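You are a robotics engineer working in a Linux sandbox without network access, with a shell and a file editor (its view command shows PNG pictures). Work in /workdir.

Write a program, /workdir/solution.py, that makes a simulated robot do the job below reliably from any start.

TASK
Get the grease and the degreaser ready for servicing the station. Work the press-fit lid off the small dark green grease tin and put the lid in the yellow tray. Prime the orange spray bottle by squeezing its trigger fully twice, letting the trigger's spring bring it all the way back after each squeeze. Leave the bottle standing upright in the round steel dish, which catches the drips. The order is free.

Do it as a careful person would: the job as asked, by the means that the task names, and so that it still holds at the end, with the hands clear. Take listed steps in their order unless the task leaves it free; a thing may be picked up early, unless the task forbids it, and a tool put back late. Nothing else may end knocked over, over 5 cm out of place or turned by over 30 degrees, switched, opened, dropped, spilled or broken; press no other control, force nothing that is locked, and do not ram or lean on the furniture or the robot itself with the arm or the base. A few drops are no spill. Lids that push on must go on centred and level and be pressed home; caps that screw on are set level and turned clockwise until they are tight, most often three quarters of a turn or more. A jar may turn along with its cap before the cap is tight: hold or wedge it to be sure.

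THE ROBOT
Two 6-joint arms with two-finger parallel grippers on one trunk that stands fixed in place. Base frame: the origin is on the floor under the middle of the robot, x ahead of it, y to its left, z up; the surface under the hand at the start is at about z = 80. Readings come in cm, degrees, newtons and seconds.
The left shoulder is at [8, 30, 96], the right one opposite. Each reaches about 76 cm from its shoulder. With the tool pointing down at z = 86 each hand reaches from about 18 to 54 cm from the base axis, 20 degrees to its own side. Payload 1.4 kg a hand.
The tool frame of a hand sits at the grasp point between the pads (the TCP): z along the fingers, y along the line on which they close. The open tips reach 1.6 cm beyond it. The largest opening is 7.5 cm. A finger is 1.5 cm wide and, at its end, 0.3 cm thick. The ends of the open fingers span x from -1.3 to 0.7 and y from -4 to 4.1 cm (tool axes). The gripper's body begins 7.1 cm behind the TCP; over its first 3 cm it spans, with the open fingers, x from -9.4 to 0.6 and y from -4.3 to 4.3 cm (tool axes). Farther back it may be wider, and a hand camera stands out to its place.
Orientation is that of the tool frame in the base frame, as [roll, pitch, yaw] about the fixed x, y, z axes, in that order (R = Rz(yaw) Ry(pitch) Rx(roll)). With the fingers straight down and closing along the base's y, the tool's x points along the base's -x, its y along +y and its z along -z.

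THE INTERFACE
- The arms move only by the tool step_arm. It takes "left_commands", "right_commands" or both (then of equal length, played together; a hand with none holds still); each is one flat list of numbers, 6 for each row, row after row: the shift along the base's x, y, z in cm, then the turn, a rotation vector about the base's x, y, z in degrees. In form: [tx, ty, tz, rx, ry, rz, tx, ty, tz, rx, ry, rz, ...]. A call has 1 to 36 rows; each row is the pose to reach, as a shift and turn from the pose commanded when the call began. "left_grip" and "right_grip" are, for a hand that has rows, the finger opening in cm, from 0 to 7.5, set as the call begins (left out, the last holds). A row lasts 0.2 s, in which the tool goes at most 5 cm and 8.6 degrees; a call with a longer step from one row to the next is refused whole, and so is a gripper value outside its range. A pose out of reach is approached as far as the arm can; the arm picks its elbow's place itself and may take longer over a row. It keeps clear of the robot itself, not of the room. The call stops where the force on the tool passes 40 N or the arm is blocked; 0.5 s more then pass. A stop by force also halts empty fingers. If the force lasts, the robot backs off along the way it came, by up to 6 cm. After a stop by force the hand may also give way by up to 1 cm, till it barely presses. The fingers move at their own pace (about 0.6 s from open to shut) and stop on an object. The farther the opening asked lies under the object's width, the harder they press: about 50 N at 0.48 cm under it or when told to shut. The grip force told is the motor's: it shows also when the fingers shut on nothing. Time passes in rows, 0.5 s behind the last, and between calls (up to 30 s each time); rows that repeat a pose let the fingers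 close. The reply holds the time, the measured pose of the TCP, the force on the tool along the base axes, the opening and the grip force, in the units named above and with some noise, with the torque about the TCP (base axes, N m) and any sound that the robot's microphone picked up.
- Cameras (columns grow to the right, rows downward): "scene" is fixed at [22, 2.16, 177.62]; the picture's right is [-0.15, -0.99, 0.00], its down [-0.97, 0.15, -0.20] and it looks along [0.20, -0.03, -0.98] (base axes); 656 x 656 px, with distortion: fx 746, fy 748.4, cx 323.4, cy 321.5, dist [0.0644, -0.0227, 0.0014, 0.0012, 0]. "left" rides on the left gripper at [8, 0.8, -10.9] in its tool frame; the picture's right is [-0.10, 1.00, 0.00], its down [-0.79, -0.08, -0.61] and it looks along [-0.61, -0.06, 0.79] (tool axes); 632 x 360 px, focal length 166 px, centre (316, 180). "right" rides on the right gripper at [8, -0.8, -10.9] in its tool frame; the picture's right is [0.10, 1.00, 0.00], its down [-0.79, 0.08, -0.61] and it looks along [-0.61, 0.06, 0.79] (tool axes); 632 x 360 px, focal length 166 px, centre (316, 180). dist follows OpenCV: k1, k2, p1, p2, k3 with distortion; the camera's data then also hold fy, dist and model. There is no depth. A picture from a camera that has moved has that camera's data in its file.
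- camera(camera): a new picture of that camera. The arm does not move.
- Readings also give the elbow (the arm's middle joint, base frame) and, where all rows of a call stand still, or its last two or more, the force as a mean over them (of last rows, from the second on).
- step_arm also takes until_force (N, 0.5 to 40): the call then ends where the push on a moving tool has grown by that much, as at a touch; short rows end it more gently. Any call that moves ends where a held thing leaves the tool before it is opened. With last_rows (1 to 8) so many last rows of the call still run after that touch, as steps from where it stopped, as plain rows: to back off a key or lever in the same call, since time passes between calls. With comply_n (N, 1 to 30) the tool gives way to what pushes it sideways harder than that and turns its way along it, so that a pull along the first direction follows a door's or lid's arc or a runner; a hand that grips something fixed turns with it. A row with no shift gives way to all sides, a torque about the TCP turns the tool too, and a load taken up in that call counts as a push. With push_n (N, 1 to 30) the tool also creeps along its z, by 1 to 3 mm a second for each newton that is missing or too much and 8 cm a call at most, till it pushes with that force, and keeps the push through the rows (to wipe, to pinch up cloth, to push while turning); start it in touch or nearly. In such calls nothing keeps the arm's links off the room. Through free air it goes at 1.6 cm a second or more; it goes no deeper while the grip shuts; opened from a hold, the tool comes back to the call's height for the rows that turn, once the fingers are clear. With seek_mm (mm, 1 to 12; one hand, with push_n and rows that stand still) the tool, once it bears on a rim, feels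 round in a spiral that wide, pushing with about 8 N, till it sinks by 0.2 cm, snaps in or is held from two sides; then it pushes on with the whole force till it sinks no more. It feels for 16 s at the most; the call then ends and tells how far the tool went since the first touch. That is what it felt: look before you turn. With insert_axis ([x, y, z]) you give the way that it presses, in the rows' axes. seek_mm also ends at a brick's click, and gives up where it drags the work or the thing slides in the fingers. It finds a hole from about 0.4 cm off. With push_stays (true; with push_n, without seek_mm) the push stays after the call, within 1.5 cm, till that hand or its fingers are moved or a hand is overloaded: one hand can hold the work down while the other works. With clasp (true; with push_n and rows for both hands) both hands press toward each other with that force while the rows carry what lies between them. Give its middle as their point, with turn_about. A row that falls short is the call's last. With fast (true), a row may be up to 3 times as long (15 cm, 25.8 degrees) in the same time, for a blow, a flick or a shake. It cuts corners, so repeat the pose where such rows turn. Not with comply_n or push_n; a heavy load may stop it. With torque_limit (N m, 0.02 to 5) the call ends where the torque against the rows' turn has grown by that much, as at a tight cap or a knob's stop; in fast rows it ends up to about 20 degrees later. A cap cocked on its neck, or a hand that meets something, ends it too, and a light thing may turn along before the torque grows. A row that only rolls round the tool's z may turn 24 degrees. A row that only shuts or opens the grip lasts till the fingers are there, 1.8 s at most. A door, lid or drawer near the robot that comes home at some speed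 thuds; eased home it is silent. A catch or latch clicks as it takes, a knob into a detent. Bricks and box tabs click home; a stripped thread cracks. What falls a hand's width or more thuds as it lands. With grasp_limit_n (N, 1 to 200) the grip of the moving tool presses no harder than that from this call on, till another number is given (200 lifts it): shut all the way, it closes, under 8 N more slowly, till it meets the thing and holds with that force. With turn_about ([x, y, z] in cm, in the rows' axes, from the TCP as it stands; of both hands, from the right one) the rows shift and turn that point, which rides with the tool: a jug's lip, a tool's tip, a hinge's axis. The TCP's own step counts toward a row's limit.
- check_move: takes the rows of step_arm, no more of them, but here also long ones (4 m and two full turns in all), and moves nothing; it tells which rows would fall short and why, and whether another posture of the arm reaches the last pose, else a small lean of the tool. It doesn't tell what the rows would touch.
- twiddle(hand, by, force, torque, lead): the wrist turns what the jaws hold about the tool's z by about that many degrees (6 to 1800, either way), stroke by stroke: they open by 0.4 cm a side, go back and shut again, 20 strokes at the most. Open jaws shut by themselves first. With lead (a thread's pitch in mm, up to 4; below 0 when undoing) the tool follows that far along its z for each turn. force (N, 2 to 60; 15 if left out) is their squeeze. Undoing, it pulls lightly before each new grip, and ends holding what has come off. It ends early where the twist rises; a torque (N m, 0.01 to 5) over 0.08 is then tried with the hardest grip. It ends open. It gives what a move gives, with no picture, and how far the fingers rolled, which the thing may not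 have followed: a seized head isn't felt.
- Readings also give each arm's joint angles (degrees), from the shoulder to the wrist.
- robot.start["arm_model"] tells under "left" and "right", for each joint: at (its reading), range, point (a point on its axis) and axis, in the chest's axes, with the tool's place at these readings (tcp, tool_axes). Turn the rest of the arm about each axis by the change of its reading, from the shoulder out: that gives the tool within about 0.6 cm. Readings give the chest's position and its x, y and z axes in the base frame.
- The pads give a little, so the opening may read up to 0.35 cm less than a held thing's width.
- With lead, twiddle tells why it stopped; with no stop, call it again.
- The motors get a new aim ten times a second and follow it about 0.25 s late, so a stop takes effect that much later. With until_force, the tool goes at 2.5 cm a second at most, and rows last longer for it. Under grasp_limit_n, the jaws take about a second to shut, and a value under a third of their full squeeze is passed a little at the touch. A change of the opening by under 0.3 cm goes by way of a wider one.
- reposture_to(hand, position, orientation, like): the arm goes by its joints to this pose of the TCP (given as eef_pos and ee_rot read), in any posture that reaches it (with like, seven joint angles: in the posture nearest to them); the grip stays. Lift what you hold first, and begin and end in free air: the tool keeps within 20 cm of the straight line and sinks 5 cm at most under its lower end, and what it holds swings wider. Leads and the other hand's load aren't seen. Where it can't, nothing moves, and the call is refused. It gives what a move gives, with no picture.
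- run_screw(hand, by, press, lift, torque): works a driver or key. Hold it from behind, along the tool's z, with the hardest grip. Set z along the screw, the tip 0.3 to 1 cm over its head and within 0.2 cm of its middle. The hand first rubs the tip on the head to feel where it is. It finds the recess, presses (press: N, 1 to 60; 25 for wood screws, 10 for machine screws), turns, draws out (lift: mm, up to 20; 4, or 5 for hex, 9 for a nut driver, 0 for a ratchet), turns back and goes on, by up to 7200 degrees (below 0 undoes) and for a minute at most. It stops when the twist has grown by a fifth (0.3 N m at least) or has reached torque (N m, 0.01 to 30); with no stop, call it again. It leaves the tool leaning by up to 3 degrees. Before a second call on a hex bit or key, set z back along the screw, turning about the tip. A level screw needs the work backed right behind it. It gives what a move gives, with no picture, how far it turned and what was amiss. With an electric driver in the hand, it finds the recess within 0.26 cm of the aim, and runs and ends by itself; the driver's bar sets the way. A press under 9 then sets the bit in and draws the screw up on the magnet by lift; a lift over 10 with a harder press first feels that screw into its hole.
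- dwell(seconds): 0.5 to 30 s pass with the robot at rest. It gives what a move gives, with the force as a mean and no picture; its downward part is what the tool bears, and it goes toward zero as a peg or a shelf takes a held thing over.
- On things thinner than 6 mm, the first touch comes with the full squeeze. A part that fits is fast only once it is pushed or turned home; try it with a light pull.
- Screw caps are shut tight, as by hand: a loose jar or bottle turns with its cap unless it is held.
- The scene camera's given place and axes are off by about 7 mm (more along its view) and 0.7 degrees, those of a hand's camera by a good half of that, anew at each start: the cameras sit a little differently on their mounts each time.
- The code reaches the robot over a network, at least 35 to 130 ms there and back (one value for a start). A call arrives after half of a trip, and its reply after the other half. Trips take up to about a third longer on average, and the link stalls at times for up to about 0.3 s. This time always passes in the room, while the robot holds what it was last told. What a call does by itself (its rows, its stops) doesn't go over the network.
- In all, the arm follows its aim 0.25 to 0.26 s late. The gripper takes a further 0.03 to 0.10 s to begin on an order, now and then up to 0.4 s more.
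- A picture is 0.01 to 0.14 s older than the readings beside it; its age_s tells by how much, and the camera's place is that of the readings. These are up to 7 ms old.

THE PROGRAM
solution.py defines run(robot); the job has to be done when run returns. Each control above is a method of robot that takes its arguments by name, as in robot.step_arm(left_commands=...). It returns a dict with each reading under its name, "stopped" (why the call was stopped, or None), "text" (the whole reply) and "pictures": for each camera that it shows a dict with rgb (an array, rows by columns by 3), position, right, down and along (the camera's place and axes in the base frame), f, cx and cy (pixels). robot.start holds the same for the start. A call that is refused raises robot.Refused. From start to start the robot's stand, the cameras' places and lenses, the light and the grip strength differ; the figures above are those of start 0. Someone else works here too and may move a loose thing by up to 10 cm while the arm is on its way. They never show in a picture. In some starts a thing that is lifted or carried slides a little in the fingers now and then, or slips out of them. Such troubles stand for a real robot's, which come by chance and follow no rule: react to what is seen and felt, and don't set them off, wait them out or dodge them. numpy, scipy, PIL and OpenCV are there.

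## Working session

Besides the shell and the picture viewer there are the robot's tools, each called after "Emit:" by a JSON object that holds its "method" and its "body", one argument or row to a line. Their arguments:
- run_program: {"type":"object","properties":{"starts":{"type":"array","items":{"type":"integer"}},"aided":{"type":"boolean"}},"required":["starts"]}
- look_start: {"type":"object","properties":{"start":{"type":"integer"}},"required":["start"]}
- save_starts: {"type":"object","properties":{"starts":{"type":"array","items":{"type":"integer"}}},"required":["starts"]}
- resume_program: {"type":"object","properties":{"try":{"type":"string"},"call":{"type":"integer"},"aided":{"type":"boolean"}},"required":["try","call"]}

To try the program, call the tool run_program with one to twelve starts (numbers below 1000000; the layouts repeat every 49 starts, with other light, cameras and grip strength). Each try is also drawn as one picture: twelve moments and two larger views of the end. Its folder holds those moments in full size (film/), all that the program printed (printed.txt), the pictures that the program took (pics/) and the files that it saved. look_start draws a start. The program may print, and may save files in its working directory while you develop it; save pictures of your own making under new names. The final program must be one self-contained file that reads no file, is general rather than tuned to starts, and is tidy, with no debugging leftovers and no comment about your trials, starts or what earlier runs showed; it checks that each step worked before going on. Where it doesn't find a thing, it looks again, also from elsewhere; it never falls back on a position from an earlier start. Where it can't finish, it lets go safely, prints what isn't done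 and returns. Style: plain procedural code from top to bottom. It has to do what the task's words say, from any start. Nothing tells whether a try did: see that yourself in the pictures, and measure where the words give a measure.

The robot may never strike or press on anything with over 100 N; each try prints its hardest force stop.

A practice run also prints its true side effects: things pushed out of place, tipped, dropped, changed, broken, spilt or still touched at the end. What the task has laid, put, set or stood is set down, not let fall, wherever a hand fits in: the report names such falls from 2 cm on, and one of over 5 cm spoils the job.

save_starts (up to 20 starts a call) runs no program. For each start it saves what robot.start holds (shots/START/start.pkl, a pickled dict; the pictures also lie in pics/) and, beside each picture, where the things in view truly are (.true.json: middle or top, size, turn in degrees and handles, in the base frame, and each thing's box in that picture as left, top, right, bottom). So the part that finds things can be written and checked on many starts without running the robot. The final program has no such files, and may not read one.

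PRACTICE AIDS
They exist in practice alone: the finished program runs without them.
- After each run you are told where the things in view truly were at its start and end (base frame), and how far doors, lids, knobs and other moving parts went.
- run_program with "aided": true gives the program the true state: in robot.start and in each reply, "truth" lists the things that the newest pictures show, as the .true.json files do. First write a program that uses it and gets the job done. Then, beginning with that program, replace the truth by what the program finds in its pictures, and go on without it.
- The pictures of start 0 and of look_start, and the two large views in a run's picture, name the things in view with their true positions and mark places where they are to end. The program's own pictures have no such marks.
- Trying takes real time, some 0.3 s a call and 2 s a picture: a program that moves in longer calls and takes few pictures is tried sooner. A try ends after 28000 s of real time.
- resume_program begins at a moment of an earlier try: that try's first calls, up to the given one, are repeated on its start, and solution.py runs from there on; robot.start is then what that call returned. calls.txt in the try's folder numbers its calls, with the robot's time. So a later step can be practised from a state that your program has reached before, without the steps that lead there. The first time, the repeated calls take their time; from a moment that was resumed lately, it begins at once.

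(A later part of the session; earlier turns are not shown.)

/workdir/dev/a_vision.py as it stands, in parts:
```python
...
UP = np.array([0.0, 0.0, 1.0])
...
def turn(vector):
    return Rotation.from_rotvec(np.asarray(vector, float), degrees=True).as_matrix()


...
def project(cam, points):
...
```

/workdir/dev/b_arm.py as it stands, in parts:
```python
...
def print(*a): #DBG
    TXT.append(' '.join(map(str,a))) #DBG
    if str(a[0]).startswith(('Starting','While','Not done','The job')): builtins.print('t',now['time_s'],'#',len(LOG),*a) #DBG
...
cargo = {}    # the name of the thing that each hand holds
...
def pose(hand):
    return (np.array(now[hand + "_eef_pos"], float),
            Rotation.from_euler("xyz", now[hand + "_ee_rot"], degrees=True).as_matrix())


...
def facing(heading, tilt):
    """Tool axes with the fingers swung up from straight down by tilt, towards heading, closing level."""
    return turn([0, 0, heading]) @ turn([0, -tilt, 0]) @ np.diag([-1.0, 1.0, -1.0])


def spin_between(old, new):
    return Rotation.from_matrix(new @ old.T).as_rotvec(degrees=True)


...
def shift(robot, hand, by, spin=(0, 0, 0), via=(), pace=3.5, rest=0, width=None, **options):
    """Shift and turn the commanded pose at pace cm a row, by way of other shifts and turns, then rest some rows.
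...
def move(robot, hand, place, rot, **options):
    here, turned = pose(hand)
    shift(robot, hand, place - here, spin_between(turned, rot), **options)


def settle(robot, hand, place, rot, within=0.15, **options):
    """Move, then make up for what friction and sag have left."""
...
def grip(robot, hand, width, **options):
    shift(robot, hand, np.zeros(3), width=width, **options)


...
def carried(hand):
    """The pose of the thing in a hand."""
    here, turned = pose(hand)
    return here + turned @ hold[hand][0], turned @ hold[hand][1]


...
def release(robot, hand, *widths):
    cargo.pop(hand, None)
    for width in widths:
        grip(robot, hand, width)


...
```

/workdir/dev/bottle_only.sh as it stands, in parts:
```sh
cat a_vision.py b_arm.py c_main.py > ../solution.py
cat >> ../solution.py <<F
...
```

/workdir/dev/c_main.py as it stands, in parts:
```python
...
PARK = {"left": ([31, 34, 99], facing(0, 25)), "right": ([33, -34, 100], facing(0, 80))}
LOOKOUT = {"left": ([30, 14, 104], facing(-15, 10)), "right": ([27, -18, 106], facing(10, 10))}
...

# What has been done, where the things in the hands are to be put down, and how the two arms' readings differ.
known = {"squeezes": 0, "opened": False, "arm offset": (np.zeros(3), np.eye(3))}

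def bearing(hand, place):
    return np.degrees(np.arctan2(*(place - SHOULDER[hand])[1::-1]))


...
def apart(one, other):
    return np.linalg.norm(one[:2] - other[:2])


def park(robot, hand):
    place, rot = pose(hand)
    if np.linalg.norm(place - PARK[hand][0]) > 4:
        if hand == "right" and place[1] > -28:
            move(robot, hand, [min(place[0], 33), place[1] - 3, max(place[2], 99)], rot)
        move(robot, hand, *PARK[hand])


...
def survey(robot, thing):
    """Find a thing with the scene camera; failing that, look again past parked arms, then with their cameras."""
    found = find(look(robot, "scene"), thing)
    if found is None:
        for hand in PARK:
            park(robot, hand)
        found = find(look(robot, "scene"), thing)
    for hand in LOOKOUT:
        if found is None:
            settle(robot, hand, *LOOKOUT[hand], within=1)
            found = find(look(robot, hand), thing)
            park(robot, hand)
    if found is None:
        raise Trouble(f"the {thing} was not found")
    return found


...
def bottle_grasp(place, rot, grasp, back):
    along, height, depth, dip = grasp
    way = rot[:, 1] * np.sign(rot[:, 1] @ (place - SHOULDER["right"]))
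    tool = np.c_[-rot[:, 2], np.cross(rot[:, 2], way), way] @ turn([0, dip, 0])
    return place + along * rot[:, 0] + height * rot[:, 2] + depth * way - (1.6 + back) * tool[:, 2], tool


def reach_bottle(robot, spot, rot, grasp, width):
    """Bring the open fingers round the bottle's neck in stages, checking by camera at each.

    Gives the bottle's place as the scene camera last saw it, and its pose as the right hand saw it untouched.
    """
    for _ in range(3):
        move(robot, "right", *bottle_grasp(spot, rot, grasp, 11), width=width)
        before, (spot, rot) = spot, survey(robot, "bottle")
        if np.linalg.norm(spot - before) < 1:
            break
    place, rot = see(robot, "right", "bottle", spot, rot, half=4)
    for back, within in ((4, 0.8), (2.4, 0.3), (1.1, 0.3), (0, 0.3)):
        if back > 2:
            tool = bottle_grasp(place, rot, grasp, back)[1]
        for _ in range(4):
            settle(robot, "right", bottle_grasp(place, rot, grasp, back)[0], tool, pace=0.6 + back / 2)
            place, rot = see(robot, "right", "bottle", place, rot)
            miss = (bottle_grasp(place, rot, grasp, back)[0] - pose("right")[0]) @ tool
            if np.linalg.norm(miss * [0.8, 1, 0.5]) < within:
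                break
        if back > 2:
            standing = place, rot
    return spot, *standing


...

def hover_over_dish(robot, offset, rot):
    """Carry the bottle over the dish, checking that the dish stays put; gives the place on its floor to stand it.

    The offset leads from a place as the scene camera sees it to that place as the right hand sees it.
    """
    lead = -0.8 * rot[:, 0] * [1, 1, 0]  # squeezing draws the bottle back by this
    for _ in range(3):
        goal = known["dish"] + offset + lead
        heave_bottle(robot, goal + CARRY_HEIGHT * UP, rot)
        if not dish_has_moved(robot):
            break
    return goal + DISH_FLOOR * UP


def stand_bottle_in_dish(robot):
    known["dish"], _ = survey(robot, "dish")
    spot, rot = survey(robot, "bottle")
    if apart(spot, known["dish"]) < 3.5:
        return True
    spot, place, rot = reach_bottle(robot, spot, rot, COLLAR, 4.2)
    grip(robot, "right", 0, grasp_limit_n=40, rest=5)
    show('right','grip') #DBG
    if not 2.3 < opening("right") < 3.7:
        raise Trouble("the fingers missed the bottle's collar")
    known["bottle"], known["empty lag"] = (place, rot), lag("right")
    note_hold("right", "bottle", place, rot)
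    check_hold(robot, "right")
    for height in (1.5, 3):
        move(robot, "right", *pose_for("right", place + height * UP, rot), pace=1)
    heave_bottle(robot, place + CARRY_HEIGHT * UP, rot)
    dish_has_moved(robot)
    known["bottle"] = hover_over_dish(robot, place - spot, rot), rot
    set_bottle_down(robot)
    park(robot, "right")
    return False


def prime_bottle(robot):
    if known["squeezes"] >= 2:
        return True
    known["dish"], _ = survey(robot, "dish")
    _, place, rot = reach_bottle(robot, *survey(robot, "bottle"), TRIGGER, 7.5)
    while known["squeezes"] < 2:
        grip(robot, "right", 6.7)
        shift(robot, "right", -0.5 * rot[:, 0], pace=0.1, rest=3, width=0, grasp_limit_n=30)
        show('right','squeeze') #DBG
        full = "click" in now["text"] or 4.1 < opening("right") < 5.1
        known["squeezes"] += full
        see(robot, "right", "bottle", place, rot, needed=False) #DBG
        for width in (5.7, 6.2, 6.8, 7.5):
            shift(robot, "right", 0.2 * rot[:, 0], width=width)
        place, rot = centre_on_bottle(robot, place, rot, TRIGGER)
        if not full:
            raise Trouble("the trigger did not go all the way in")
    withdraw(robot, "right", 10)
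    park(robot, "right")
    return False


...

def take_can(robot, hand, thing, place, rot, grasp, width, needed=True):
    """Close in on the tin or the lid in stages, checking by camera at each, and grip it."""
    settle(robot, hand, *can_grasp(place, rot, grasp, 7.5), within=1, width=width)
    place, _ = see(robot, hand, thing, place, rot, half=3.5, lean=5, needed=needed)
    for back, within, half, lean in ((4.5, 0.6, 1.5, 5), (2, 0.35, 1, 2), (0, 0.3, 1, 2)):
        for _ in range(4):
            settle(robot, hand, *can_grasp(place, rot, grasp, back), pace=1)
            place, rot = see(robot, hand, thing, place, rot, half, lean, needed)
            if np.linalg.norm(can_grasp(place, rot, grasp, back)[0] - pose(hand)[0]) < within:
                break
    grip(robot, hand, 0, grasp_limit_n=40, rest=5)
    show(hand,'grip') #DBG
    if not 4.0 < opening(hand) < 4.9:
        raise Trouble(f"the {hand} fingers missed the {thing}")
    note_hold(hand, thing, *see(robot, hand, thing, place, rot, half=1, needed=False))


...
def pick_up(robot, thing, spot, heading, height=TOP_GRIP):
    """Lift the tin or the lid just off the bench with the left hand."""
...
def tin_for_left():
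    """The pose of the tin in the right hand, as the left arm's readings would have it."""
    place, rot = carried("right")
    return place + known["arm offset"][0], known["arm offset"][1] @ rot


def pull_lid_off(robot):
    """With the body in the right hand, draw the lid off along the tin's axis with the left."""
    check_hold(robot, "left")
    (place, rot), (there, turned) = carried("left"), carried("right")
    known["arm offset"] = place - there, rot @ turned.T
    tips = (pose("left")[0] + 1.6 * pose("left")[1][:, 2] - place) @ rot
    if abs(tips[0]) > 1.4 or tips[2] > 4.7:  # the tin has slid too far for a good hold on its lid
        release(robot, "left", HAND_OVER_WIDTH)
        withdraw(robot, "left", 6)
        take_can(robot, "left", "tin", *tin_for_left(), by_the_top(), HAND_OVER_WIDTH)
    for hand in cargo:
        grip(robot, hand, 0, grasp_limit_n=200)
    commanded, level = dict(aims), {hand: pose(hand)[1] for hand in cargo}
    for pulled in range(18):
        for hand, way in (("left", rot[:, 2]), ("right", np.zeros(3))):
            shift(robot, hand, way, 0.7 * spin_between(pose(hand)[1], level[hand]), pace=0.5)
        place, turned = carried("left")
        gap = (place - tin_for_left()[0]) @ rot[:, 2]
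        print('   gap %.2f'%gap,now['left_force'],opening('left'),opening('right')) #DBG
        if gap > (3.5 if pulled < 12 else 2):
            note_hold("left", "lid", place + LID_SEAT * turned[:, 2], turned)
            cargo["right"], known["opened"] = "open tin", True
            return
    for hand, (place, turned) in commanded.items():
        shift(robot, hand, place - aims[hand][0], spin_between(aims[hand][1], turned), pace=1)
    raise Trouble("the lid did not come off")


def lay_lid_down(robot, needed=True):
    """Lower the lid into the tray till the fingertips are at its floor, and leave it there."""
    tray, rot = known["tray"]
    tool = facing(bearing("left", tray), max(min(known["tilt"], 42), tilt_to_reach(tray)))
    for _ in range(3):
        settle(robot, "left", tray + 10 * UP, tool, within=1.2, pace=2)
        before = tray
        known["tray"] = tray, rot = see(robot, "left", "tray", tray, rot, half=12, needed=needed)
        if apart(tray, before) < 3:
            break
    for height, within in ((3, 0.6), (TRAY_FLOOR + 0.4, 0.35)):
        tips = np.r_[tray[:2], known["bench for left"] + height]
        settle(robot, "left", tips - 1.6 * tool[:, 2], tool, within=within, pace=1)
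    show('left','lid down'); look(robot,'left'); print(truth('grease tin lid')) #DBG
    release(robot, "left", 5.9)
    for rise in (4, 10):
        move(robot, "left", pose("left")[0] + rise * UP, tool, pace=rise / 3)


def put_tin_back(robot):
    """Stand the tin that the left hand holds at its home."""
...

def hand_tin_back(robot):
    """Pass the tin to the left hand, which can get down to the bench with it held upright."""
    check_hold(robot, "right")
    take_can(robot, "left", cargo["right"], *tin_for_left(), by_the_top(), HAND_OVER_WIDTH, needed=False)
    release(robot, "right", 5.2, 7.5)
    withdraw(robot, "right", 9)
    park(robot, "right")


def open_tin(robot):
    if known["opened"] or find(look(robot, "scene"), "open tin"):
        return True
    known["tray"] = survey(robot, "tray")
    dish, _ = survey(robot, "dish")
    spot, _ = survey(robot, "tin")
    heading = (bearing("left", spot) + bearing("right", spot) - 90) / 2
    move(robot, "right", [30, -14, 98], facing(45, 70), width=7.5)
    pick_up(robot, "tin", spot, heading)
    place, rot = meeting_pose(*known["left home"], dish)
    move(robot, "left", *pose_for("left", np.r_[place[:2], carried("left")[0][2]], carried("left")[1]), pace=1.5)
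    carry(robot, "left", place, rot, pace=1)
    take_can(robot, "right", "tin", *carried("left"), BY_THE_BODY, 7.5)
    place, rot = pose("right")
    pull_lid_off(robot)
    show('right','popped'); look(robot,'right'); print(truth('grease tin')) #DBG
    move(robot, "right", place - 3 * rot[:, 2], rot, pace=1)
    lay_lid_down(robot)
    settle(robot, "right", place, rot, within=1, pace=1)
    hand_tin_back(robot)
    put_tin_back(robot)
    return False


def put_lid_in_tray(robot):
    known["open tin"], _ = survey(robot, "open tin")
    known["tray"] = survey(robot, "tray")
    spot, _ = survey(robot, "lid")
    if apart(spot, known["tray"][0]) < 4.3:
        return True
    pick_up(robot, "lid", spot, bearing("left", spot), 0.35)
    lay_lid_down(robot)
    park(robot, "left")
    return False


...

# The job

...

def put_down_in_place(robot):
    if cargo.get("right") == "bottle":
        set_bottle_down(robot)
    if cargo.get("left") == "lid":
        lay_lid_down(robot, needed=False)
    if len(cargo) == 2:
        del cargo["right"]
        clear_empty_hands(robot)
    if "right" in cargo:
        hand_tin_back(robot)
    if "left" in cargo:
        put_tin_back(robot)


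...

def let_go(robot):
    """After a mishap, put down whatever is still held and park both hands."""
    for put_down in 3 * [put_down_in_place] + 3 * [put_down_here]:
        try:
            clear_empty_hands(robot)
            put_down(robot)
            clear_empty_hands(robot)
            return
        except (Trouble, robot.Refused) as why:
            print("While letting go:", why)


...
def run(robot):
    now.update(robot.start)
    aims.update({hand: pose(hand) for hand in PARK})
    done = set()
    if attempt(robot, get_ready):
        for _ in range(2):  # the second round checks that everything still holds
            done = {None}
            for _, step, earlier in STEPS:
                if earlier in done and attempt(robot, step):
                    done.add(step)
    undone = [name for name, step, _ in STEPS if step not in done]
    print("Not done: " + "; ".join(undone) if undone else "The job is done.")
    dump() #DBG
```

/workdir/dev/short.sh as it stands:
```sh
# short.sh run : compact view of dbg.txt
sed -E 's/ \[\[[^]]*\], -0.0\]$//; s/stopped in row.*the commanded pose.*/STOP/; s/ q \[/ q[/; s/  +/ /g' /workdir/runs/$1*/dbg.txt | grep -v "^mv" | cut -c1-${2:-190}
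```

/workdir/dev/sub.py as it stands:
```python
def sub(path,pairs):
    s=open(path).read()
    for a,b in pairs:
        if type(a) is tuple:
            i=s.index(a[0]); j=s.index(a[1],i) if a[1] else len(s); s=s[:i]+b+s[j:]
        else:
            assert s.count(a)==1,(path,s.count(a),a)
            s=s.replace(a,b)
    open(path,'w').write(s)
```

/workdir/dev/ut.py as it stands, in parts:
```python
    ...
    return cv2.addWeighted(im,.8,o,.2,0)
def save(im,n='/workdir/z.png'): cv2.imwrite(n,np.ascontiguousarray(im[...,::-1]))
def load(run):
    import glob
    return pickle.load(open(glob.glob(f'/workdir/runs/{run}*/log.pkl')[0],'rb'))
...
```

```bash
cd /workdir/dev; cp ../solution.py sol_044.py; cp c_main.py c_main_044.py; cp b_arm.py b_arm_044.py; cat > ed.py <<'E'
from sub import sub
sub('c_main.py',[
(('# What has been done, where','def bearing'),
'''# What has been done, where the things in the hands are to be put down, and how the cameras' and arms' places differ.
known = {"squeezes": 0, "opened": False, "lid laid": False,
         "scene to right": np.zeros(3), "right to left": (np.zeros(3), np.eye(3))}


'''),
('''        if found is None:
            settle(robot, hand, *LOOKOUT''','''        if found is None and hand not in cargo:
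            settle(robot, hand, *LOOKOUT'''),
('''        for hand in PARK:
            park(robot, hand)
        found = find''','''        for hand in PARK:
            if hand not in cargo:
                park(robot, hand)
        found = find'''),
('''    Gives the bottle's place as the scene camera last saw it, and its pose as the right hand saw it untouched.
''','''    Gives the bottle's pose as the right hand saw it untouched.
'''),
('''*bottle_grasp(spot, rot, grasp, 11), width''','''*bottle_grasp(spot + known["scene to right"], rot, grasp, 11), width'''),
('''"bottle", spot, rot, half=4)''','''"bottle", spot + known["scene to right"], rot, half=4.5)'''),
('''            standing = place, rot
    return spot, *standing
''','''            standing, known["scene to right"] = (place, rot), place - spot
    return standing
'''),
(('def hover_over_dish','    lead = '),'''def hover_over_dish(robot, rot):
    """Carry the bottle over the dish, checking that the dish stays put; gives the place on its floor to stand it."""
'''),
('known["dish"] + offset + lead','known["dish"] + known["scene to right"] + lead'),
('spot, place, rot = reach_bottle(','place, rot = reach_bottle('),
('hover_over_dish(robot, place - spot, rot)','hover_over_dish(robot, rot)'),
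('_, place, rot = reach_bottle(','place, rot = reach_bottle('),
('''def take_can(robot, hand, thing, place, rot, grasp, width, needed=True):''','''def take_can(robot, hand, thing, place, rot, grasp, width, needed=True):'''),
('''                break
    grip(robot, hand, 0, grasp_limit_n=40, rest=5)
''','''                break
    if thing == "lid":  # it is so low that the fingertips have to rest on what it lies on
        shift(robot, hand, -(grasp[2] + 0.4) * UP, pace=0.5)
    grip(robot, hand, 0, grasp_limit_n=40, rest=5)
'''),
('''    return place + known["arm offset"][0], known["arm offset"][1] @ rot''','''    return place + known["right to left"][0], known["right to left"][1] @ rot'''),
('''    known["arm offset"] = place''','''    known["right to left"] = place'''),
('''    release(robot, "left", 5.9)
''','''    release(robot, "left", 5.9)
    known["lid laid"] = True
'''),
('''    """Pass the tin to the left hand, which can get down to the bench with it held upright."""
''','''    """Pass the tin to the left hand, which can get down to the bench with it held upright."""
    settle(robot, "right", *known["meeting"], within=1, pace=1)
'''),
('''    place, rot = pose("right")
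    pull_lid_off(robot)
''','''    known["meeting"] = place, rot = pose("right")
    pull_lid_off(robot)
'''),
('''    settle(robot, "right", place, rot, within=1, pace=1)
    hand_tin_back(robot)
''','''    hand_tin_back(robot)
'''),
(('def put_lid_in_tray','# The job'),'''def heading_past(spot, tin):
    """A heading for the left hand that brings it to a spot with its camera clear of the standing tin."""
    def room(heading):
        return min(8, *(apart(spot + turn(heading * UP) @ [-back, 0, 0], tin) for back in (3, 6, 10, 14)))

    return max(bearing("left", spot) + np.array([0, -25, 25, -50, 50]), key=room)


def put_lid_in_tray(robot):
    if "right" in cargo:
        place, rot = known["meeting"]
        move(robot, "right", place - 12 * rot[:, 2] + 2 * UP, rot, pace=1)
    known["open tin"], _ = carried("right") if "right" in cargo else survey(robot, "open tin")
    known["tray"] = survey(robot, "tray")
    spot, _ = survey(robot, "lid")
    if known["lid laid"] and apart(spot, known["tray"][0]) < 4.3:
        return True
    pick_up(robot, "lid", spot, heading_past(spot, known["open tin"]), 1.3)
    shift(robot, "left", 5 * UP, pace=1.5)
    lay_lid_down(robot)
    park(robot, "left")
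    return False


def return_tin(robot):
    if "right" in cargo:
        hand_tin_back(robot)
    else:
        spot, _ = survey(robot, "open tin")
        if apart(spot, known.setdefault("tin's spot", spot)) < 3:
            return True
        pick_up(robot, "open tin", spot, bearing("left", spot), 3)
    put_tin_back(robot)
    return False


'''),
('''    if "right" in cargo:
        hand_tin_back(robot)
    if "left" in cargo:
''','''    if cargo.get("right") == "tin":
        hand_tin_back(robot)
    if "left" in cargo:
'''),
(('def let_go(robot)','        try:'),'''def let_go(robot, ways):
    """Put down what is held in the first of these ways that works, and park the empty hands."""
    for put_down in ways:
'''),
('''def put_down_in_place(robot):
''','''def put_down_in_place(robot):
    """Put things where they belong. The open tin alone stays in the right hand, out of the way of a dropped lid."""
'''),
('''            let_go(robot)
''','''            let_go(robot, 3 * [put_down_in_place] + 3 * [put_down_here])
'''),
('''    undone = [''','''    let_go(robot, 3 * [put_down_here])
    undone = ['''),
])
E
python ed.py; cat a_vision.py b_arm.py c_main.py > ../solution.py; python -c "import ast;ast.parse(open('../solution.py').read())"; cat > drop_test.sh <<'E'
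# drop_test.sh FRACTION : practice build that skips the trigger and lets the lid go on its way to the tray, to test the pick-up
cat a_vision.py b_arm.py c_main.py > ../solution.py
cat >> ../solution.py <<F
STEPS=STEPS[:1]+STEPS[2:]
_lay=lay_lid_down
def lay_lid_down(robot, needed=True):
    if 'dropped' not in known:
        known['dropped']=1
        tray,rot=known['tray']; here,tool=pose('left')
        f=[0.35,0.6,1.0,0.5][int(robot.start['left_eef_pos'][0]*100)%4]
        print('drop at',f)
        move(robot,'left',here+f*(tray+10*UP-here),turn(f*spin_between(tool,facing(bearing("left", tray),35)))@tool,pace=2)
        grip(robot,'left',5.5); grip(robot,'left',0,rest=4)
    _lay(robot,needed)
F
E
sh drop_test.sh
```

```text
(no output)
```

Emit:
{"method": "run_program", "body": {
  "starts": [0,1,2,3,5,6],
  "aided": true
}}

```text
start 0: the program ran to its end; ended at 309 s after 326 calls; force stops 0; side effects: none; picture: runs/045_start0/film.png
truly, at the start (base frame, cm): grease tin middle [48.2, 9.0, 82.5], turned -90.0 degrees; degreaser bottle trigger middle [45.2, -1.1, 98.0], turned to -0.0 degrees (shut 0.0, open 20.0); degreaser bottle middle [45.2, -4.2, 91.2], turned -90.0 degrees; parts dish top [48.0, -21.0, 81.4], turned -90.0 degrees; reject tray middle [46.0, 23.0, 80.6], turned -90.0 degrees; steel parts dish middle [48.0, -21.0, 82.1], turned -90.0 degrees; grease tin lid middle [48.2, 9.0, 84.8], turned -90.0 degrees; spare end cap middle [66.5, 28.7, 80.7], turned -90.0 degrees; wide-bore cylinder body middle [66.6, 35.5, 81.5], turned 82.0 degrees; spare end cap middle [66.5, 23.7, 80.7], turned -90.0 degrees; wide-bore cylinder body middle [66.4, 40.4, 81.5], turned -136.0 degrees; upper coils middle [71.5, 29.9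, 81.7], slid to 0.0 (shut 0.0, open 0.8); upper coils middle [71.5, 27.5, 81.7], slid to 0.0 (shut 0.0, open 0.8); coil spring middle [71.5, 29.9, 80.9], turned 153.0 degrees; coil spring middle [71.5, 27.5, 80.9], turned -12.0 degrees; upper coils middle [71.2, 22.5, 81.7], slid to 0.0 (shut 0.0, open 0.8)
truly, at the end (base frame, cm): grease tin middle [47.8, 8.6, 82.5], turned -28.0 degrees; degreaser bottle trigger middle [48.1, -18.3, 99.4], turned to -0.0 degrees (shut 0.0, open 20.0); degreaser bottle middle [48.1, -21.4, 92.6], turned -89.0 degrees; parts dish top [48.0, -21.0, 81.4], turned -90.0 degrees; reject tray middle [46.0, 23.0, 80.6], turned -90.0 degrees; steel parts dish middle [48.0, -21.0, 82.1], turned -90.0 degrees; grease tin lid middle [54.1, 18.2, 80.5], turned -51.0 degrees; wide-bore cylinder body middle [66.6, 35.5, 81.5], turned 82.0 degrees; wide-bore cylinder body middle [66.4, 40.4, 81.5], turned -136.0 degrees; spare end cap middle [66.5, 28.7, 80.7], turned -90.0 degrees; spare end cap middle [66.5, 23.7, 80.7], turned -90.0 degrees; wide-bore cylinder body middle [66.5, 45.7, 81.5], turned 46.0 degrees; narrow-bore cylinder body middle [71.6, 35.3, 81.5], turned -42.0 degrees; upper coils middle [71.5, 29.9, 81.7], slid to 0.0 (shut 0.0, open 0.8)
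truly, parts that move: degreaser bottle trigger turns from 0 (shut) to 20 (open) degrees: -0 at the start, -0 to -0 on the way, -0 at the end; upper coils slides from 0 (shut) to 8 (open) mm: 0 at the start, 0 to 0 on the way, 0 at the end; spring feeder slide slides from 0 (shut) to 66 (open) mm: 0 at the start, 0 to 0 on the way, 0 at the end
t 109.5 # 37 Starting a step anew: the lid slipped out of the left hand
t 123.1 # 42 Starting a step anew: the lid was not found
t 128.1 # 47 Starting a step anew: the lid was not found
t 132.8 # 52 Starting a step anew: the lid was not found
t 137.7 # 57 Starting a step anew: the lid was not found
t 142.7 # 62 Starting a step anew: the lid was not found
t 239.8 # 94 Starting a step anew: the lid was not found
t 250.6 # 101 Starting a step anew: the lid was not found
t 261.2 # 108 Starting a step anew: the lid was not found
t 272.3 # 115 Starting a step anew: the lid was not found
t 308.5 # 126 Not done: put the lid in the tray

start 1: the program ran to its end; ended at 230 s after 232 calls; force stops 0; side effects: none; picture: runs/045_start1/film.png
truly, at the start (base frame, cm): grease tin middle [53.2, 4.0, 82.5], turned -90.0 degrees; degreaser bottle trigger middle [50.2, -6.1, 98.0], turned to -0.0 degrees (shut 0.0, open 20.0); degreaser bottle middle [50.2, -9.2, 91.2], turned -90.0 degrees; parts dish top [53.0, -26.0, 81.4], turned -90.0 degrees; steel parts dish middle [53.0, -26.0, 82.1], turned -90.0 degrees; reject tray middle [51.0, 18.0, 80.6], turned -90.0 degrees; grease tin lid middle [53.2, 4.0, 84.8], turned -90.0 degrees; wide-bore cylinder body middle [71.6, 30.5, 81.5], turned 82.0 degrees; wide-bore cylinder body middle [71.4, 35.4, 81.5], turned -136.0 degrees; spare end cap middle [71.5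, 23.7, 80.7], turned -90.0 degrees; wide-bore cylinder body middle [71.5, 40.7, 81.5], turned 46.0 degrees; spare end cap middle [71.5, 18.7, 80.7], turned -90.0 degrees; wide-bore cylinder body middle [71.5, 45.3, 81.5], turned -99.0 degrees; narrow-bore cylinder body middle [76.6, 30.3, 81.5], turned -42.0 degrees; upper coils middle [76.5, 24.9, 81.7], slid to 0.0 (shut 0.0, open 0.8); narrow-bore cylinder body middle [76.5, 35.6, 81.5], turned 164.0 degrees
truly, at the end (base frame, cm): grease tin middle [53.2, 4.0, 82.5], turned -90.0 degrees; degreaser bottle trigger middle [52.2, -22.8, 99.4], turned to -0.0 degrees (shut 0.0, open 20.0); degreaser bottle middle [52.6, -25.9, 92.6], turned -82.0 degrees; steel parts dish middle [53.0, -26.0, 82.1], turned -90.0 degrees; grease tin lid middle [51.2, 18.5, 80.8], turned -70.0 degrees; reject tray middle [50.9, 17.8, 80.6], turned -90.0 degrees; wide-bore cylinder body middle [71.4, 35.4, 81.5], turned -136.0 degrees; wide-bore cylinder body middle [71.6, 30.5, 81.5], turned 82.0 degrees; wide-bore cylinder body middle [71.5, 40.7, 81.5], turned 46.0 degrees
truly, parts that move: degreaser bottle trigger turns from 0 (shut) to 20 (open) degrees: -0 at the start, -0 to -0 on the way, -0 at the end; upper coils slides from 0 (shut) to 8 (open) mm: 0 at the start, 0 to 0 on the way, 0 at the end; spring feeder slide slides from 0 (shut) to 66 (open) mm: 0 at the start, 0 to 0 on the way, 0 at the end
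t 128.2 # 41 Starting a step anew: the lid slipped out of the left hand
t 226.4 # 70 The job is done.

start 2: the program ran to its end; ended at 224 s after 234 calls; force stops 0; side effects: none; picture: runs/045_start2/film.png
truly, at the start (base frame, cm): grease tin middle [48.2, 4.0, 82.5], turned -90.0 degrees; degreaser bottle trigger middle [45.2, -6.1, 98.0], turned to -0.0 degrees (shut 0.0, open 20.0); degreaser bottle middle [45.2, -9.2, 91.2], turned -90.0 degrees; parts dish top [48.0, -26.0, 81.4], turned -90.0 degrees; steel parts dish middle [48.0, -26.0, 82.1], turned -90.0 degrees; reject tray middle [46.0, 18.0, 80.6], turned -90.0 degrees; grease tin lid middle [48.2, 4.0, 84.8], turned -90.0 degrees; wide-bore cylinder body middle [66.6, 30.5, 81.5], turned 82.0 degrees; wide-bore cylinder body middle [66.4, 35.4, 81.5], turned -136.0 degrees; spare end cap middle [66.5, 23.7, 80.7], turned -90.0 degrees; wide-bore cylinder body middle [66.5, 40.7, 81.5], turned 46.0 degrees; spare end cap middle [66.5, 18.7, 80.7], turned -90.0 degrees; wide-bore cylinder body middle [66.5, 45.3, 81.5], turned -99.0 degrees; narrow-bore cylinder body middle [71.6, 30.3, 81.5], turned -42.0 degrees; upper coils middle [71.5, 24.9, 81.7], slid to 0.0 (shut 0.0, open 0.8); coil spring middle [71.5, 24.9, 80.9], turned 153.0 degrees
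truly, at the end (base frame, cm): grease tin middle [48.3, 4.1, 82.5], turned -96.0 degrees; degreaser bottle trigger middle [47.4, -21.8, 99.4], turned to -0.0 degrees (shut 0.0, open 20.0); degreaser bottle middle [47.5, -24.9, 92.6], turned -89.0 degrees; parts dish top [48.0, -26.0, 81.4], turned -90.0 degrees; steel parts dish middle [48.0, -26.0, 82.1], turned -90.0 degrees; grease tin lid middle [45.8, 18.0, 80.8], turned -74.0 degrees; reject tray middle [46.0, 17.6, 80.6], turned -90.0 degrees; wide-bore cylinder body middle [66.4, 35.4, 81.5], turned -136.0 degrees; wide-bore cylinder body middle [66.6, 30.5, 81.5], turned 82.0 degrees; wide-bore cylinder body middle [66.5, 40.7, 81.5], turned 46.0 degrees; spare end cap middle [66.5, 23.7, 80.7], turned -90.0 degrees; spare end cap middle [66.5, 18.7, 80.7], turned -90.0 degrees; narrow-bore cylinder body middle [71.5, 35.6, 81.5], turned 164.0 degrees; narrow-bore cylinder body middle [71.6, 30.3, 81.5], turned -42.0 degrees
truly, parts that move: degreaser bottle trigger turns from 0 (shut) to 20 (open) degrees: -0 at the start, -0 to -0 on the way, -0 at the end; upper coils slides from 0 (shut) to 8 (open) mm: 0 at the start, 0 to 0 on the way, 0 at the end; spring feeder slide slides from 0 (shut) to 66 (open) mm: 0 at the start, 0 to 0 on the way, 0 at the end
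t 126.9 # 43 Starting a step anew: the lid slipped out of the left hand
t 221.2 # 73 The job is done.

start 3: the program ran to its end; ended at 330 s after 313 calls; force stops 0; side effects: none; picture: runs/045_start3/film.png
truly, at the start (base frame, cm): grease tin middle [58.2, 9.0, 82.5], turned -90.0 degrees; degreaser bottle trigger middle [55.2, -1.1, 98.0], turned to -0.0 degrees (shut 0.0, open 20.0); degreaser bottle middle [55.2, -4.2, 91.2], turned -90.0 degrees; parts dish top [58.0, -21.0, 81.4], turned -90.0 degrees; reject tray middle [56.0, 23.0, 80.6], turned -90.0 degrees; steel parts dish middle [58.0, -21.0, 82.1], turned -90.0 degrees; grease tin lid middle [58.2, 9.0, 84.8], turned -90.0 degrees; spare end cap middle [76.5, 28.7, 80.7], turned -90.0 degrees; wide-bore cylinder body middle [76.6, 35.5, 81.5], turned 82.0 degrees; spare end cap middle [76.5, 23.7, 80.7], turned -90.0 degrees; wide-bore cylinder body middle [76.4, 40.4, 81.5], turned -136.0 degrees; wide-bore cylinder body middle [76.5, 45.7, 81.5], turned 46.0 degrees; upper coils middle [81.5, 29.9, 81.7], slid to 0.0 (shut 0.0, open 0.8); upper coils middle [81.5, 27.5, 81.7], slid to 0.0 (shut 0.0, open 0.8); coil spring middle [81.5, 29.9, 80.9], turned 153.0 degrees; coil spring middle [81.5, 27.5, 80.9], turned -12.0 degrees
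truly, at the end (base frame, cm): grease tin middle [57.6, 9.0, 82.5], turned -92.0 degrees; degreaser bottle trigger middle [57.6, -17.0, 99.4], turned to -0.0 degrees (shut 0.0, open 20.0); degreaser bottle middle [57.6, -20.0, 92.6], turned -90.0 degrees; grease tin lid middle [54.2, 23.6, 81.2], turned -148.0 degrees; steel parts dish middle [58.0, -21.0, 82.1], turned -90.0 degrees; reject tray middle [56.7, 20.2, 80.6], turned -101.0 degrees
truly, parts that move: degreaser bottle trigger turns from 0 (shut) to 20 (open) degrees: -0 at the start, -0 to -0 on the way, -0 at the end; upper coils slides from 0 (shut) to 8 (open) mm: 0 at the start, 0 to 0 on the way, 0 at the end; spring feeder slide slides from 0 (shut) to 66 (open) mm: 0 at the start, 0 to 0 on the way, 0 at the end
t 122.0 # 39 Starting a step anew: the lid slipped out of the left hand
t 165.6 # 50 Starting a step anew: the left camera did not find the tray where it was expected
t 193.6 # 57 Starting a step anew: the lid was not found
t 199.1 # 62 Starting a step anew: the lid was not found
t 204.5 # 67 Starting a step anew: the lid was not found
t 209.9 # 72 Starting a step anew: the lid was not found
t 280.7 # 90 Starting a step anew: the lid was not found
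t 292.6 # 97 Starting a step anew: the lid was not found
t 304.7 # 104 Starting a step anew: the lid was not found
t 316.9 # 111 Starting a step anew: the lid was not found
t 329.1 # 118 Starting a step anew: the lid was not found
t 329.1 # 120 Not done: put the lid in the tray

start 5: the program ran to its end; ended at 267 s after 267 calls; force stops 0; side effects: none; picture: runs/045_start5/film.png
truly, at the start (base frame, cm): grease tin middle [53.2, 9.0, 82.5], turned -90.0 degrees; degreaser bottle trigger middle [50.2, -1.1, 98.0], turned to -0.0 degrees (shut 0.0, open 20.0); degreaser bottle middle [50.2, -4.2, 91.2], turned -90.0 degrees; parts dish top [53.0, -21.0, 81.4], turned -90.0 degrees; reject tray middle [51.0, 23.0, 80.6], turned -90.0 degrees; steel parts dish middle [53.0, -21.0, 82.1], turned -90.0 degrees; grease tin lid middle [53.2, 9.0, 84.8], turned -90.0 degrees; spare end cap middle [71.5, 28.7, 80.7], turned -90.0 degrees; wide-bore cylinder body middle [71.6, 35.5, 81.5], turned 82.0 degrees; spare end cap middle [71.5, 23.7, 80.7], turned -90.0 degrees; wide-bore cylinder body middle [71.4, 40.4, 81.5], turned -136.0 degrees; wide-bore cylinder body middle [71.5, 45.7, 81.5], turned 46.0 degrees; upper coils middle [76.5, 29.9, 81.7], slid to 0.0 (shut 0.0, open 0.8); upper coils middle [76.5, 27.5, 81.7], slid to 0.0 (shut 0.0, open 0.8); coil spring middle [76.5, 29.9, 80.9], turned 153.0 degrees; coil spring middle [76.5, 27.5, 80.9], turned -12.0 degrees
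truly, at the end (base frame, cm): grease tin middle [53.2, 9.3, 82.5], turned -98.0 degrees; degreaser bottle trigger middle [52.5, -18.3, 99.4], turned to -0.0 degrees (shut 0.0, open 20.0); degreaser bottle middle [52.6, -21.4, 92.6], turned -90.0 degrees; reject tray middle [50.6, 21.8, 80.6], turned -104.0 degrees; grease tin lid middle [51.2, 18.7, 80.8], turned -92.0 degrees; steel parts dish middle [53.0, -21.0, 82.1], turned -90.0 degrees; wide-bore cylinder body middle [71.6, 35.5, 81.5], turned 82.0 degrees; wide-bore cylinder body middle [71.4, 40.4, 81.5], turned -136.0 degrees; spare end cap middle [71.5, 28.7, 80.7], turned -90.0 degrees
truly, parts that move: degreaser bottle trigger turns from 0 (shut) to 20 (open) degrees: -0 at the start, -0 to -0 on the way, -0 at the end; upper coils slides from 0 (shut) to 8 (open) mm: 0 at the start, 0 to 0 on the way, 0 at the end; spring feeder slide slides from 0 (shut) to 66 (open) mm: 0 at the start, 0 to 0 on the way, 0 at the end
t 133.1 # 42 Starting a step anew: the lid slipped out of the left hand
t 164.4 # 50 Starting a step anew: the left fingers missed the lid
t 196.2 # 59 Starting a step anew: the left camera did not find the tray where it was expected
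t 261.4 # 79 The job is done.

start 6: the program ran to its end; ended at 249 s after 268 calls; force stops 0; side effects: none; picture: runs/045_start6/film.png
truly, at the start (base frame, cm): grease tin middle [48.2, 9.0, 82.5], turned -90.0 degrees; degreaser bottle trigger middle [45.2, -1.1, 98.0], turned to -0.0 degrees (shut 0.0, open 20.0); degreaser bottle middle [45.2, -4.2, 91.2], turned -90.0 degrees; parts dish top [48.0, -21.0, 81.4], turned -90.0 degrees; reject tray middle [46.0, 23.0, 80.6], turned -90.0 degrees; steel parts dish middle [48.0, -21.0, 82.1], turned -90.0 degrees; grease tin lid middle [48.2, 9.0, 84.8], turned -90.0 degrees; spare end cap middle [66.5, 28.7, 80.7], turned -90.0 degrees; wide-bore cylinder body middle [66.6, 35.5, 81.5], turned 82.0 degrees; spare end cap middle [66.5, 23.7, 80.7], turned -90.0 degrees; wide-bore cylinder body middle [66.4, 40.4, 81.5], turned -136.0 degrees; upper coils middle [71.5, 29.9, 81.7], slid to 0.0 (shut 0.0, open 0.8); upper coils middle [71.5, 27.5, 81.7], slid to 0.0 (shut 0.0, open 0.8); coil spring middle [71.5, 29.9, 80.9], turned 153.0 degrees; coil spring middle [71.5, 27.5, 80.9], turned -12.0 degrees; upper coils middle [71.2, 22.5, 81.7], slid to 0.0 (shut 0.0, open 0.8)
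truly, at the end (base frame, cm): grease tin middle [48.7, 9.0, 82.9], turned -91.0 degrees; degreaser bottle trigger middle [47.5, -18.0, 99.4], turned to -0.0 degrees (shut 0.0, open 20.0); degreaser bottle middle [47.5, -21.0, 92.6], turned -89.0 degrees; parts dish top [48.0, -21.0, 81.4], turned -90.0 degrees; reject tray middle [46.0, 23.0, 80.6], turned -90.0 degrees; steel parts dish middle [48.0, -21.0, 82.1], turned -90.0 degrees; grease tin lid middle [53.3, 8.3, 80.5], turned 148.0 degrees; wide-bore cylinder body middle [66.6, 35.5, 81.5], turned 82.0 degrees; wide-bore cylinder body middle [66.4, 40.4, 81.5], turned -136.0 degrees; spare end cap middle [66.5, 28.7, 80.7], turned -90.0 degrees; spare end cap middle [66.5, 23.7, 80.7], turned -90.0 degrees; wide-bore cylinder body middle [66.5, 45.7, 81.5], turned 46.0 degrees; wide-bore cylinder body middle [66.5, 50.3, 81.5], turned -99.0 degrees; narrow-bore cylinder body middle [71.6, 35.3, 81.5], turned -42.0 degrees; upper coils middle [71.5, 29.9, 81.7], slid to 0.0 (shut 0.0, open 0.8); upper coils middle [71.5, 27.5, 81.7], slid to 0.0 (shut 0.0, open 0.8)
truly, parts that move: degreaser bottle trigger turns from 0 (shut) to 20 (open) degrees: -0 at the start, -0 to -0 on the way, -0 at the end; upper coils slides from 0 (shut) to 8 (open) mm: 0 at the start, 0 to 0 on the way, 0 at the end; spring feeder slide slides from 0 (shut) to 66 (open) mm: 0 at the start, 0 to 0 on the way, 0 at the end
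t 113.7 # 36 Starting a step anew: the lid slipped out of the left hand
t 127.3 # 41 Starting a step anew: the lid was not found
t 132.2 # 46 Starting a step anew: the lid was not found
t 137.2 # 51 Starting a step anew: the lid was not found
t 142.1 # 56 Starting a step anew: the lid was not found
t 146.9 # 61 Starting a step anew: the lid was not found
t 205.4 # 79 Starting a step anew: the lid was not found
t 216.2 # 86 Starting a step anew: the lid was not found
t 227.0 # 93 Starting a step anew: the lid was not found
t 237.9 # 100 Starting a step anew: the lid was not found
t 248.7 # 107 Starting a step anew: the lid was not found
t 248.7 # 109 Not done: put the lid in the tray
```

```bash
cd /workdir/dev; cat > crop.py <<'E'
import sys,pickle,numpy as np,cv2,glob
exec(open('a_vision.py').read())
out=[]
for a in sys.argv[1:]:
    run,idx=a.split(':'); L=pickle.load(open(glob.glob(f'/workdir/runs/{run}/log.pkl')[0],'rb'))
    name,cam,st,rgb=L[int(idx)]
    if name=='scene':
        c=project(cam,np.array([52,13,80.])).astype(int); im=rgb[max(c[1]-100,0):c[1]+100,max(c[0]-158,0):c[0]+158]
        im=cv2.resize(im,(632,400),interpolation=cv2.INTER_CUBIC)
    else: im=np.vstack([rgb,np.zeros((40,632,3),'u1')])
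    im=np.ascontiguousarray(im); cv2.putText(im,a,(5,392),0,0.6,(255,0,0),2); out.append(im)
if len(out)%2: out.append(out[0]*0)
cv2.imwrite('/workdir/z.png',np.vstack([np.hstack(out[i:i+2]) for i in range(0,len(out),2)])[...,::-1])
E
for s in 0 3 5 6; do echo == $s; sh short.sh 045_start$s 210 | awk '/drop at/{c=1} c' | grep -v "^ [lr] t\|^('deg\|find.*tray\|^note" | head -$([ $s = 3 -o $s = 5 ] && echo 24 || echo 6); done
```

```text
== 0
drop at 0.35
Starting a step anew: the lid slipped out of the left hand
find#39 lid [[54.1, 18.2, 80.5], -51.0, 180]
find#40 lid [[54.1, 18.2, 80.5], -51.0, 180]
find#41 lid 0.54 [56.51 -1.76 80. ] 0 [[54.1, 18.2, 80.5], -51.0, 180]
Starting a step anew: the lid was not found
== 3
drop at 1.0
Starting a step anew: the lid slipped out of the left hand
find#41 lid 0.73 [51.89 25.95 80. ] 0 [[52.6, 25.1, 81.2], -144.0, 168]
see#42 t 134.8 l lid [54.47 24.83 79.09] [ 9.08 -0.99] -5 | 0.84 d 3.0 tip [-7.19 0.98 8.31] w 7.52 [[52.6, 25.1, 81.2], -144.0, 168]
see#43 t 137.3 l lid [53.66 24.66 79.76] [10.61 -0.39] -6 | 0.89 d 1.1 tip [-1.76 0.16 4.59] w 7.52 [[52.6, 25.1, 81.2], -144.0, 168]
 settle left [ 0.06 -0.03 -0.49] [-0.04 -0.08 -0.13]
see#44 t 141.8 l lid [53.32 24.77 79.8 ] [11.21 -0.95] -6 | 0.85 d 0.4 tip [-1.1 -0.05 5.07] w 7.52 [[52.6, 25.1, 81.2], -144.0, 168]
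see#45 t 145.6 l lid [53.35 24.8 79.77] [11.54 -1.69] -6 | 0.89 d 0.0 tip [-1.59 0.1 5.57] w 7.52 [[52.6, 25.1, 81.2], -144.0, 168]
see#46 t 150.1 l lid [53.23 24.72 79.9 ] [11.51 -1.74] -6 | 0.76 d 0.2 tip [-0.47 0.08 2.99] w 7.52 [[52.6, 25.1, 81.2], -144.0, 168]
see#47 t 152.5 l lid [53.18 24.7 79.9 ] [10.66 -1.53] -6 | 0.77 d 0.1 tip [0.05 0.05 1.21] w 7.52 [[52.6, 25.1, 81.2], -144.0, 168]
grip l t 161.2 p [53.5, 24.62, 81.84] F [-2.0, 0.2, 4.3] w 4.86 39.7 q[6, 55, 59, 57, 90, 1] 
see#48 t 161.2 l lid [53.3 24.4 79.93] [11.01 -0.98] -6 | 0.65 d 0.3 tip [0.34 0.24 0.4 ] w 4.86 [[52.8, 24.8, 81.2], -146.0, 168]
see#49 t 165.6 l tray [63.73 21.08 81.04] [0.62 0.38] -3 | 0.31 d 9.1 tip [-8.18 2.11 7.41] w 4.86 [[57.1, 20.5, 89.0], -100.0, 11]
see#51 t 168.5 l tray [66.77 21.21 77.38] [0.53 2.44] -4 | 0.32 d 12.2 tip [-11.47 1.22 11.05] w 4.86 [[56.9, 20.5, 88.9], -100.0, 11]
lid down l t 174.9 p [54.55, 23.57, 82.52] F [-5.3, 0.5, 3.4] w 4.86 40.4 q[7, 45, 77, 37, 90, 0] 
[[54.0, 23.8, 81.7], -148.0, 178]
find#54 lid 0.64 [53.51 24.49 80. ] 0 [[54.2, 23.6, 81.2], -148.0, 168]
find#55 lid 0.62 [53.52 24.5 80. ] 0 [[54.2, 23.6, 81.2], -148.0, 168]
find#56 lid 0.41 [57.37 24.5 80. ] 0 0.60 [64.89 -1.96 80. ] 0 [[54.2, 23.6, 81.2], -148.0, 168]
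Starting a step anew: the lid was not found
find#59 lid 0.65 [53.52 24.48 80. ] 0 [[54.2, 23.6, 81.2], -148.0, 168]
find#60 lid 0.66 [53.51 24.49 80. ] 0 [[54.2, 23.6, 81.2], -148.0, 168]
find#61 lid 0.41 [57.38 24.5 80. ] 0 0.55 [63.38 -1.87 80. ] 0 [[54.2, 23.6, 81.2], -148.0, 168]
Starting a step anew: the lid was not found
== 5
drop at 0.5
Starting a step anew: the lid slipped out of the left hand
find#44 lid 0.98 [53.24 17.65 80. ] 0 0.53 [48.86 0.88 80. ] 0 [[52.6, 19.2, 81.3], -83.0, 14]
see#45 t 145.1 l lid [53.11 18.58 80.78] [-0.8 9.6] -15 | 0.80 d 1.2 tip [-2.29 -1.84 7.76] w 7.52 [[52.6, 19.2, 81.3], -83.0, 14]
see#46 t 149.2 l lid [53.13 18.86 80.86] [-2.03 10.78] -14 | 0.82 d 0.3 tip [-1.15 -1.12 5.1 ] w 7.52 [[52.6, 19.2, 81.3], -83.0, 14]
see#47 t 151.8 l lid [53.17 18.81 80.99] [-1.39 13.54] -14 | 0.93 d 0.1 tip [-1.64 -0.19 5.29] w 7.52 [[52.6, 19.2, 81.3], -83.0, 14]
see#48 t 155.0 l lid [53.03 18.89 80.98] [-1.34 13.69] -14 | 0.89 d 0.2 tip [-0.45 -0.01 3.21] w 7.52 [[52.6, 19.2, 81.3], -83.0, 14]
see#49 t 158.8 l lid [52.96 18.74 80.93] [-2.17 13.46] -14 | 0.86 d 0.2 tip [0.06 0.2 1.32] w 7.52 [[52.6, 19.2, 81.3], -83.0, 14]
grip l t 164.4 p [52.87, 19.55, 82.32] F [-1.2, 0.4, 1.9] w 0.01 21.1 q[7, 40, 89, 26, 75, -2] 
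Starting a step anew: the left fingers missed the lid
find#52 lid 0.96 [53.1 14.74 80. ] 0 0.52 [48.35 0.48 80. ] 0 [[52.7, 16.2, 80.8], -95.0, 0]
see#53 t 174.8 l lid [53.27 15.54 80.1 ] [-1.5 0.38] -18 | 0.91 d 0.8 tip [-2.72 -0.47 8.51] w 7.49 [[52.7, 16.2, 80.8], -95.0, 0]
see#54 t 177.6 l lid [53.17 15.84 80.22] [-1.03 0.91] -18 | 0.86 d 0.3 tip [-1.23 -0.28 5.38] w 7.49 [[52.7, 16.2, 80.8], -95.0, 0]
see#55 t 181.6 l lid [53.09 15.9 80.32] [-1.63 1.16] -18 | 0.88 d 0.1 tip [-0.53 0.02 2.96] w 7.49 [[52.7, 16.2, 80.8], -95.0, 0]
see#56 t 183.8 l lid [53.06 15.91 80.3 ] [-2.19 1.43] -18 | 0.88 d 0.0 tip [0.05 0.04 1.25] w 7.49 [[52.7, 16.2, 80.8], -95.0, 0]
grip l t 192.2 p [52.92, 16.17, 82.17] F [-1.5, 0.7, 3.4] w 4.88 36.5 q[16, 43, 82, 31, 89, -1] 
see#57 t 192.2 l lid [53.35 16.17 80.22] [-3.02 2.2 ] -18 | 0.91 d 0.4 tip [ 0.25 -0.14 0.46] w 4.88 [[52.9, 16.6, 80.8], -95.0, 0]
see#58 t 196.2 l tray [55.03 26.13 82.22] [1.35 7.4 ] -17 | 0.39 d 9.0 tip [ 0.05 -9.62 4.9 ] w 4.84 [[51.0, 21.3, 88.2], -105.0, 3]
see#60 t 199.2 l tray [55.36 25.86 82.07] [ 7.67 -7.42] -7 | 0.35 d 8.9 tip [-2.84 -7.58 7.17] w 4.84 [[51.1, 21.5, 88.6], -104.0, 3]
lid down l t 205.0 p [51.42, 18.22, 82.61] F [-3.6, 0.5, 0.5] w 4.84 36.6 q[15, 41, 84, 35, 90, 0] 
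[[51.3, 18.6, 81.2], -92.0, 3]
find#63 lid 0.97 [51.67 17.27 80. ] 0 0.51 [48.34 0.54 80. ] 0 [[51.2, 18.7, 80.8], -92.0, 0]
see#64 t 220.8 r open tin [50.54 9.63 83.59] [14.33 30.27] -34 | 0.80 d 0.8 tip [-0.01 0.18 2.1 ] w 4.29 [[50.8, 10.9, 86.3], -90.0, 35]
see#65 t 223.5 l open tin [50.6 8.85 84.21] [10.72 30.7 ] -32 | 0.96 d 0.7 tip [-2.74 0.37 11.78] w 6.02 [[50.8, 10.9, 86.4], -90.0, 35]
== 6
drop at 0.5
Starting a step anew: the lid slipped out of the left hand
find#38 lid [[52.6, 8.5, 80.5], 149.0, 180]
find#39 lid [[52.6, 8.5, 80.5], 149.0, 180]
find#40 lid [[52.6, 8.5, 80.5], 149.0, 180]
Starting a step anew: the lid was not found
```

```bash
cd /workdir/dev; python crop.py 045_start0:39 045_start6:38 045_start3:41 045_start3:47 045_start5:44 045_start5:56
```

```text
(no output)
```

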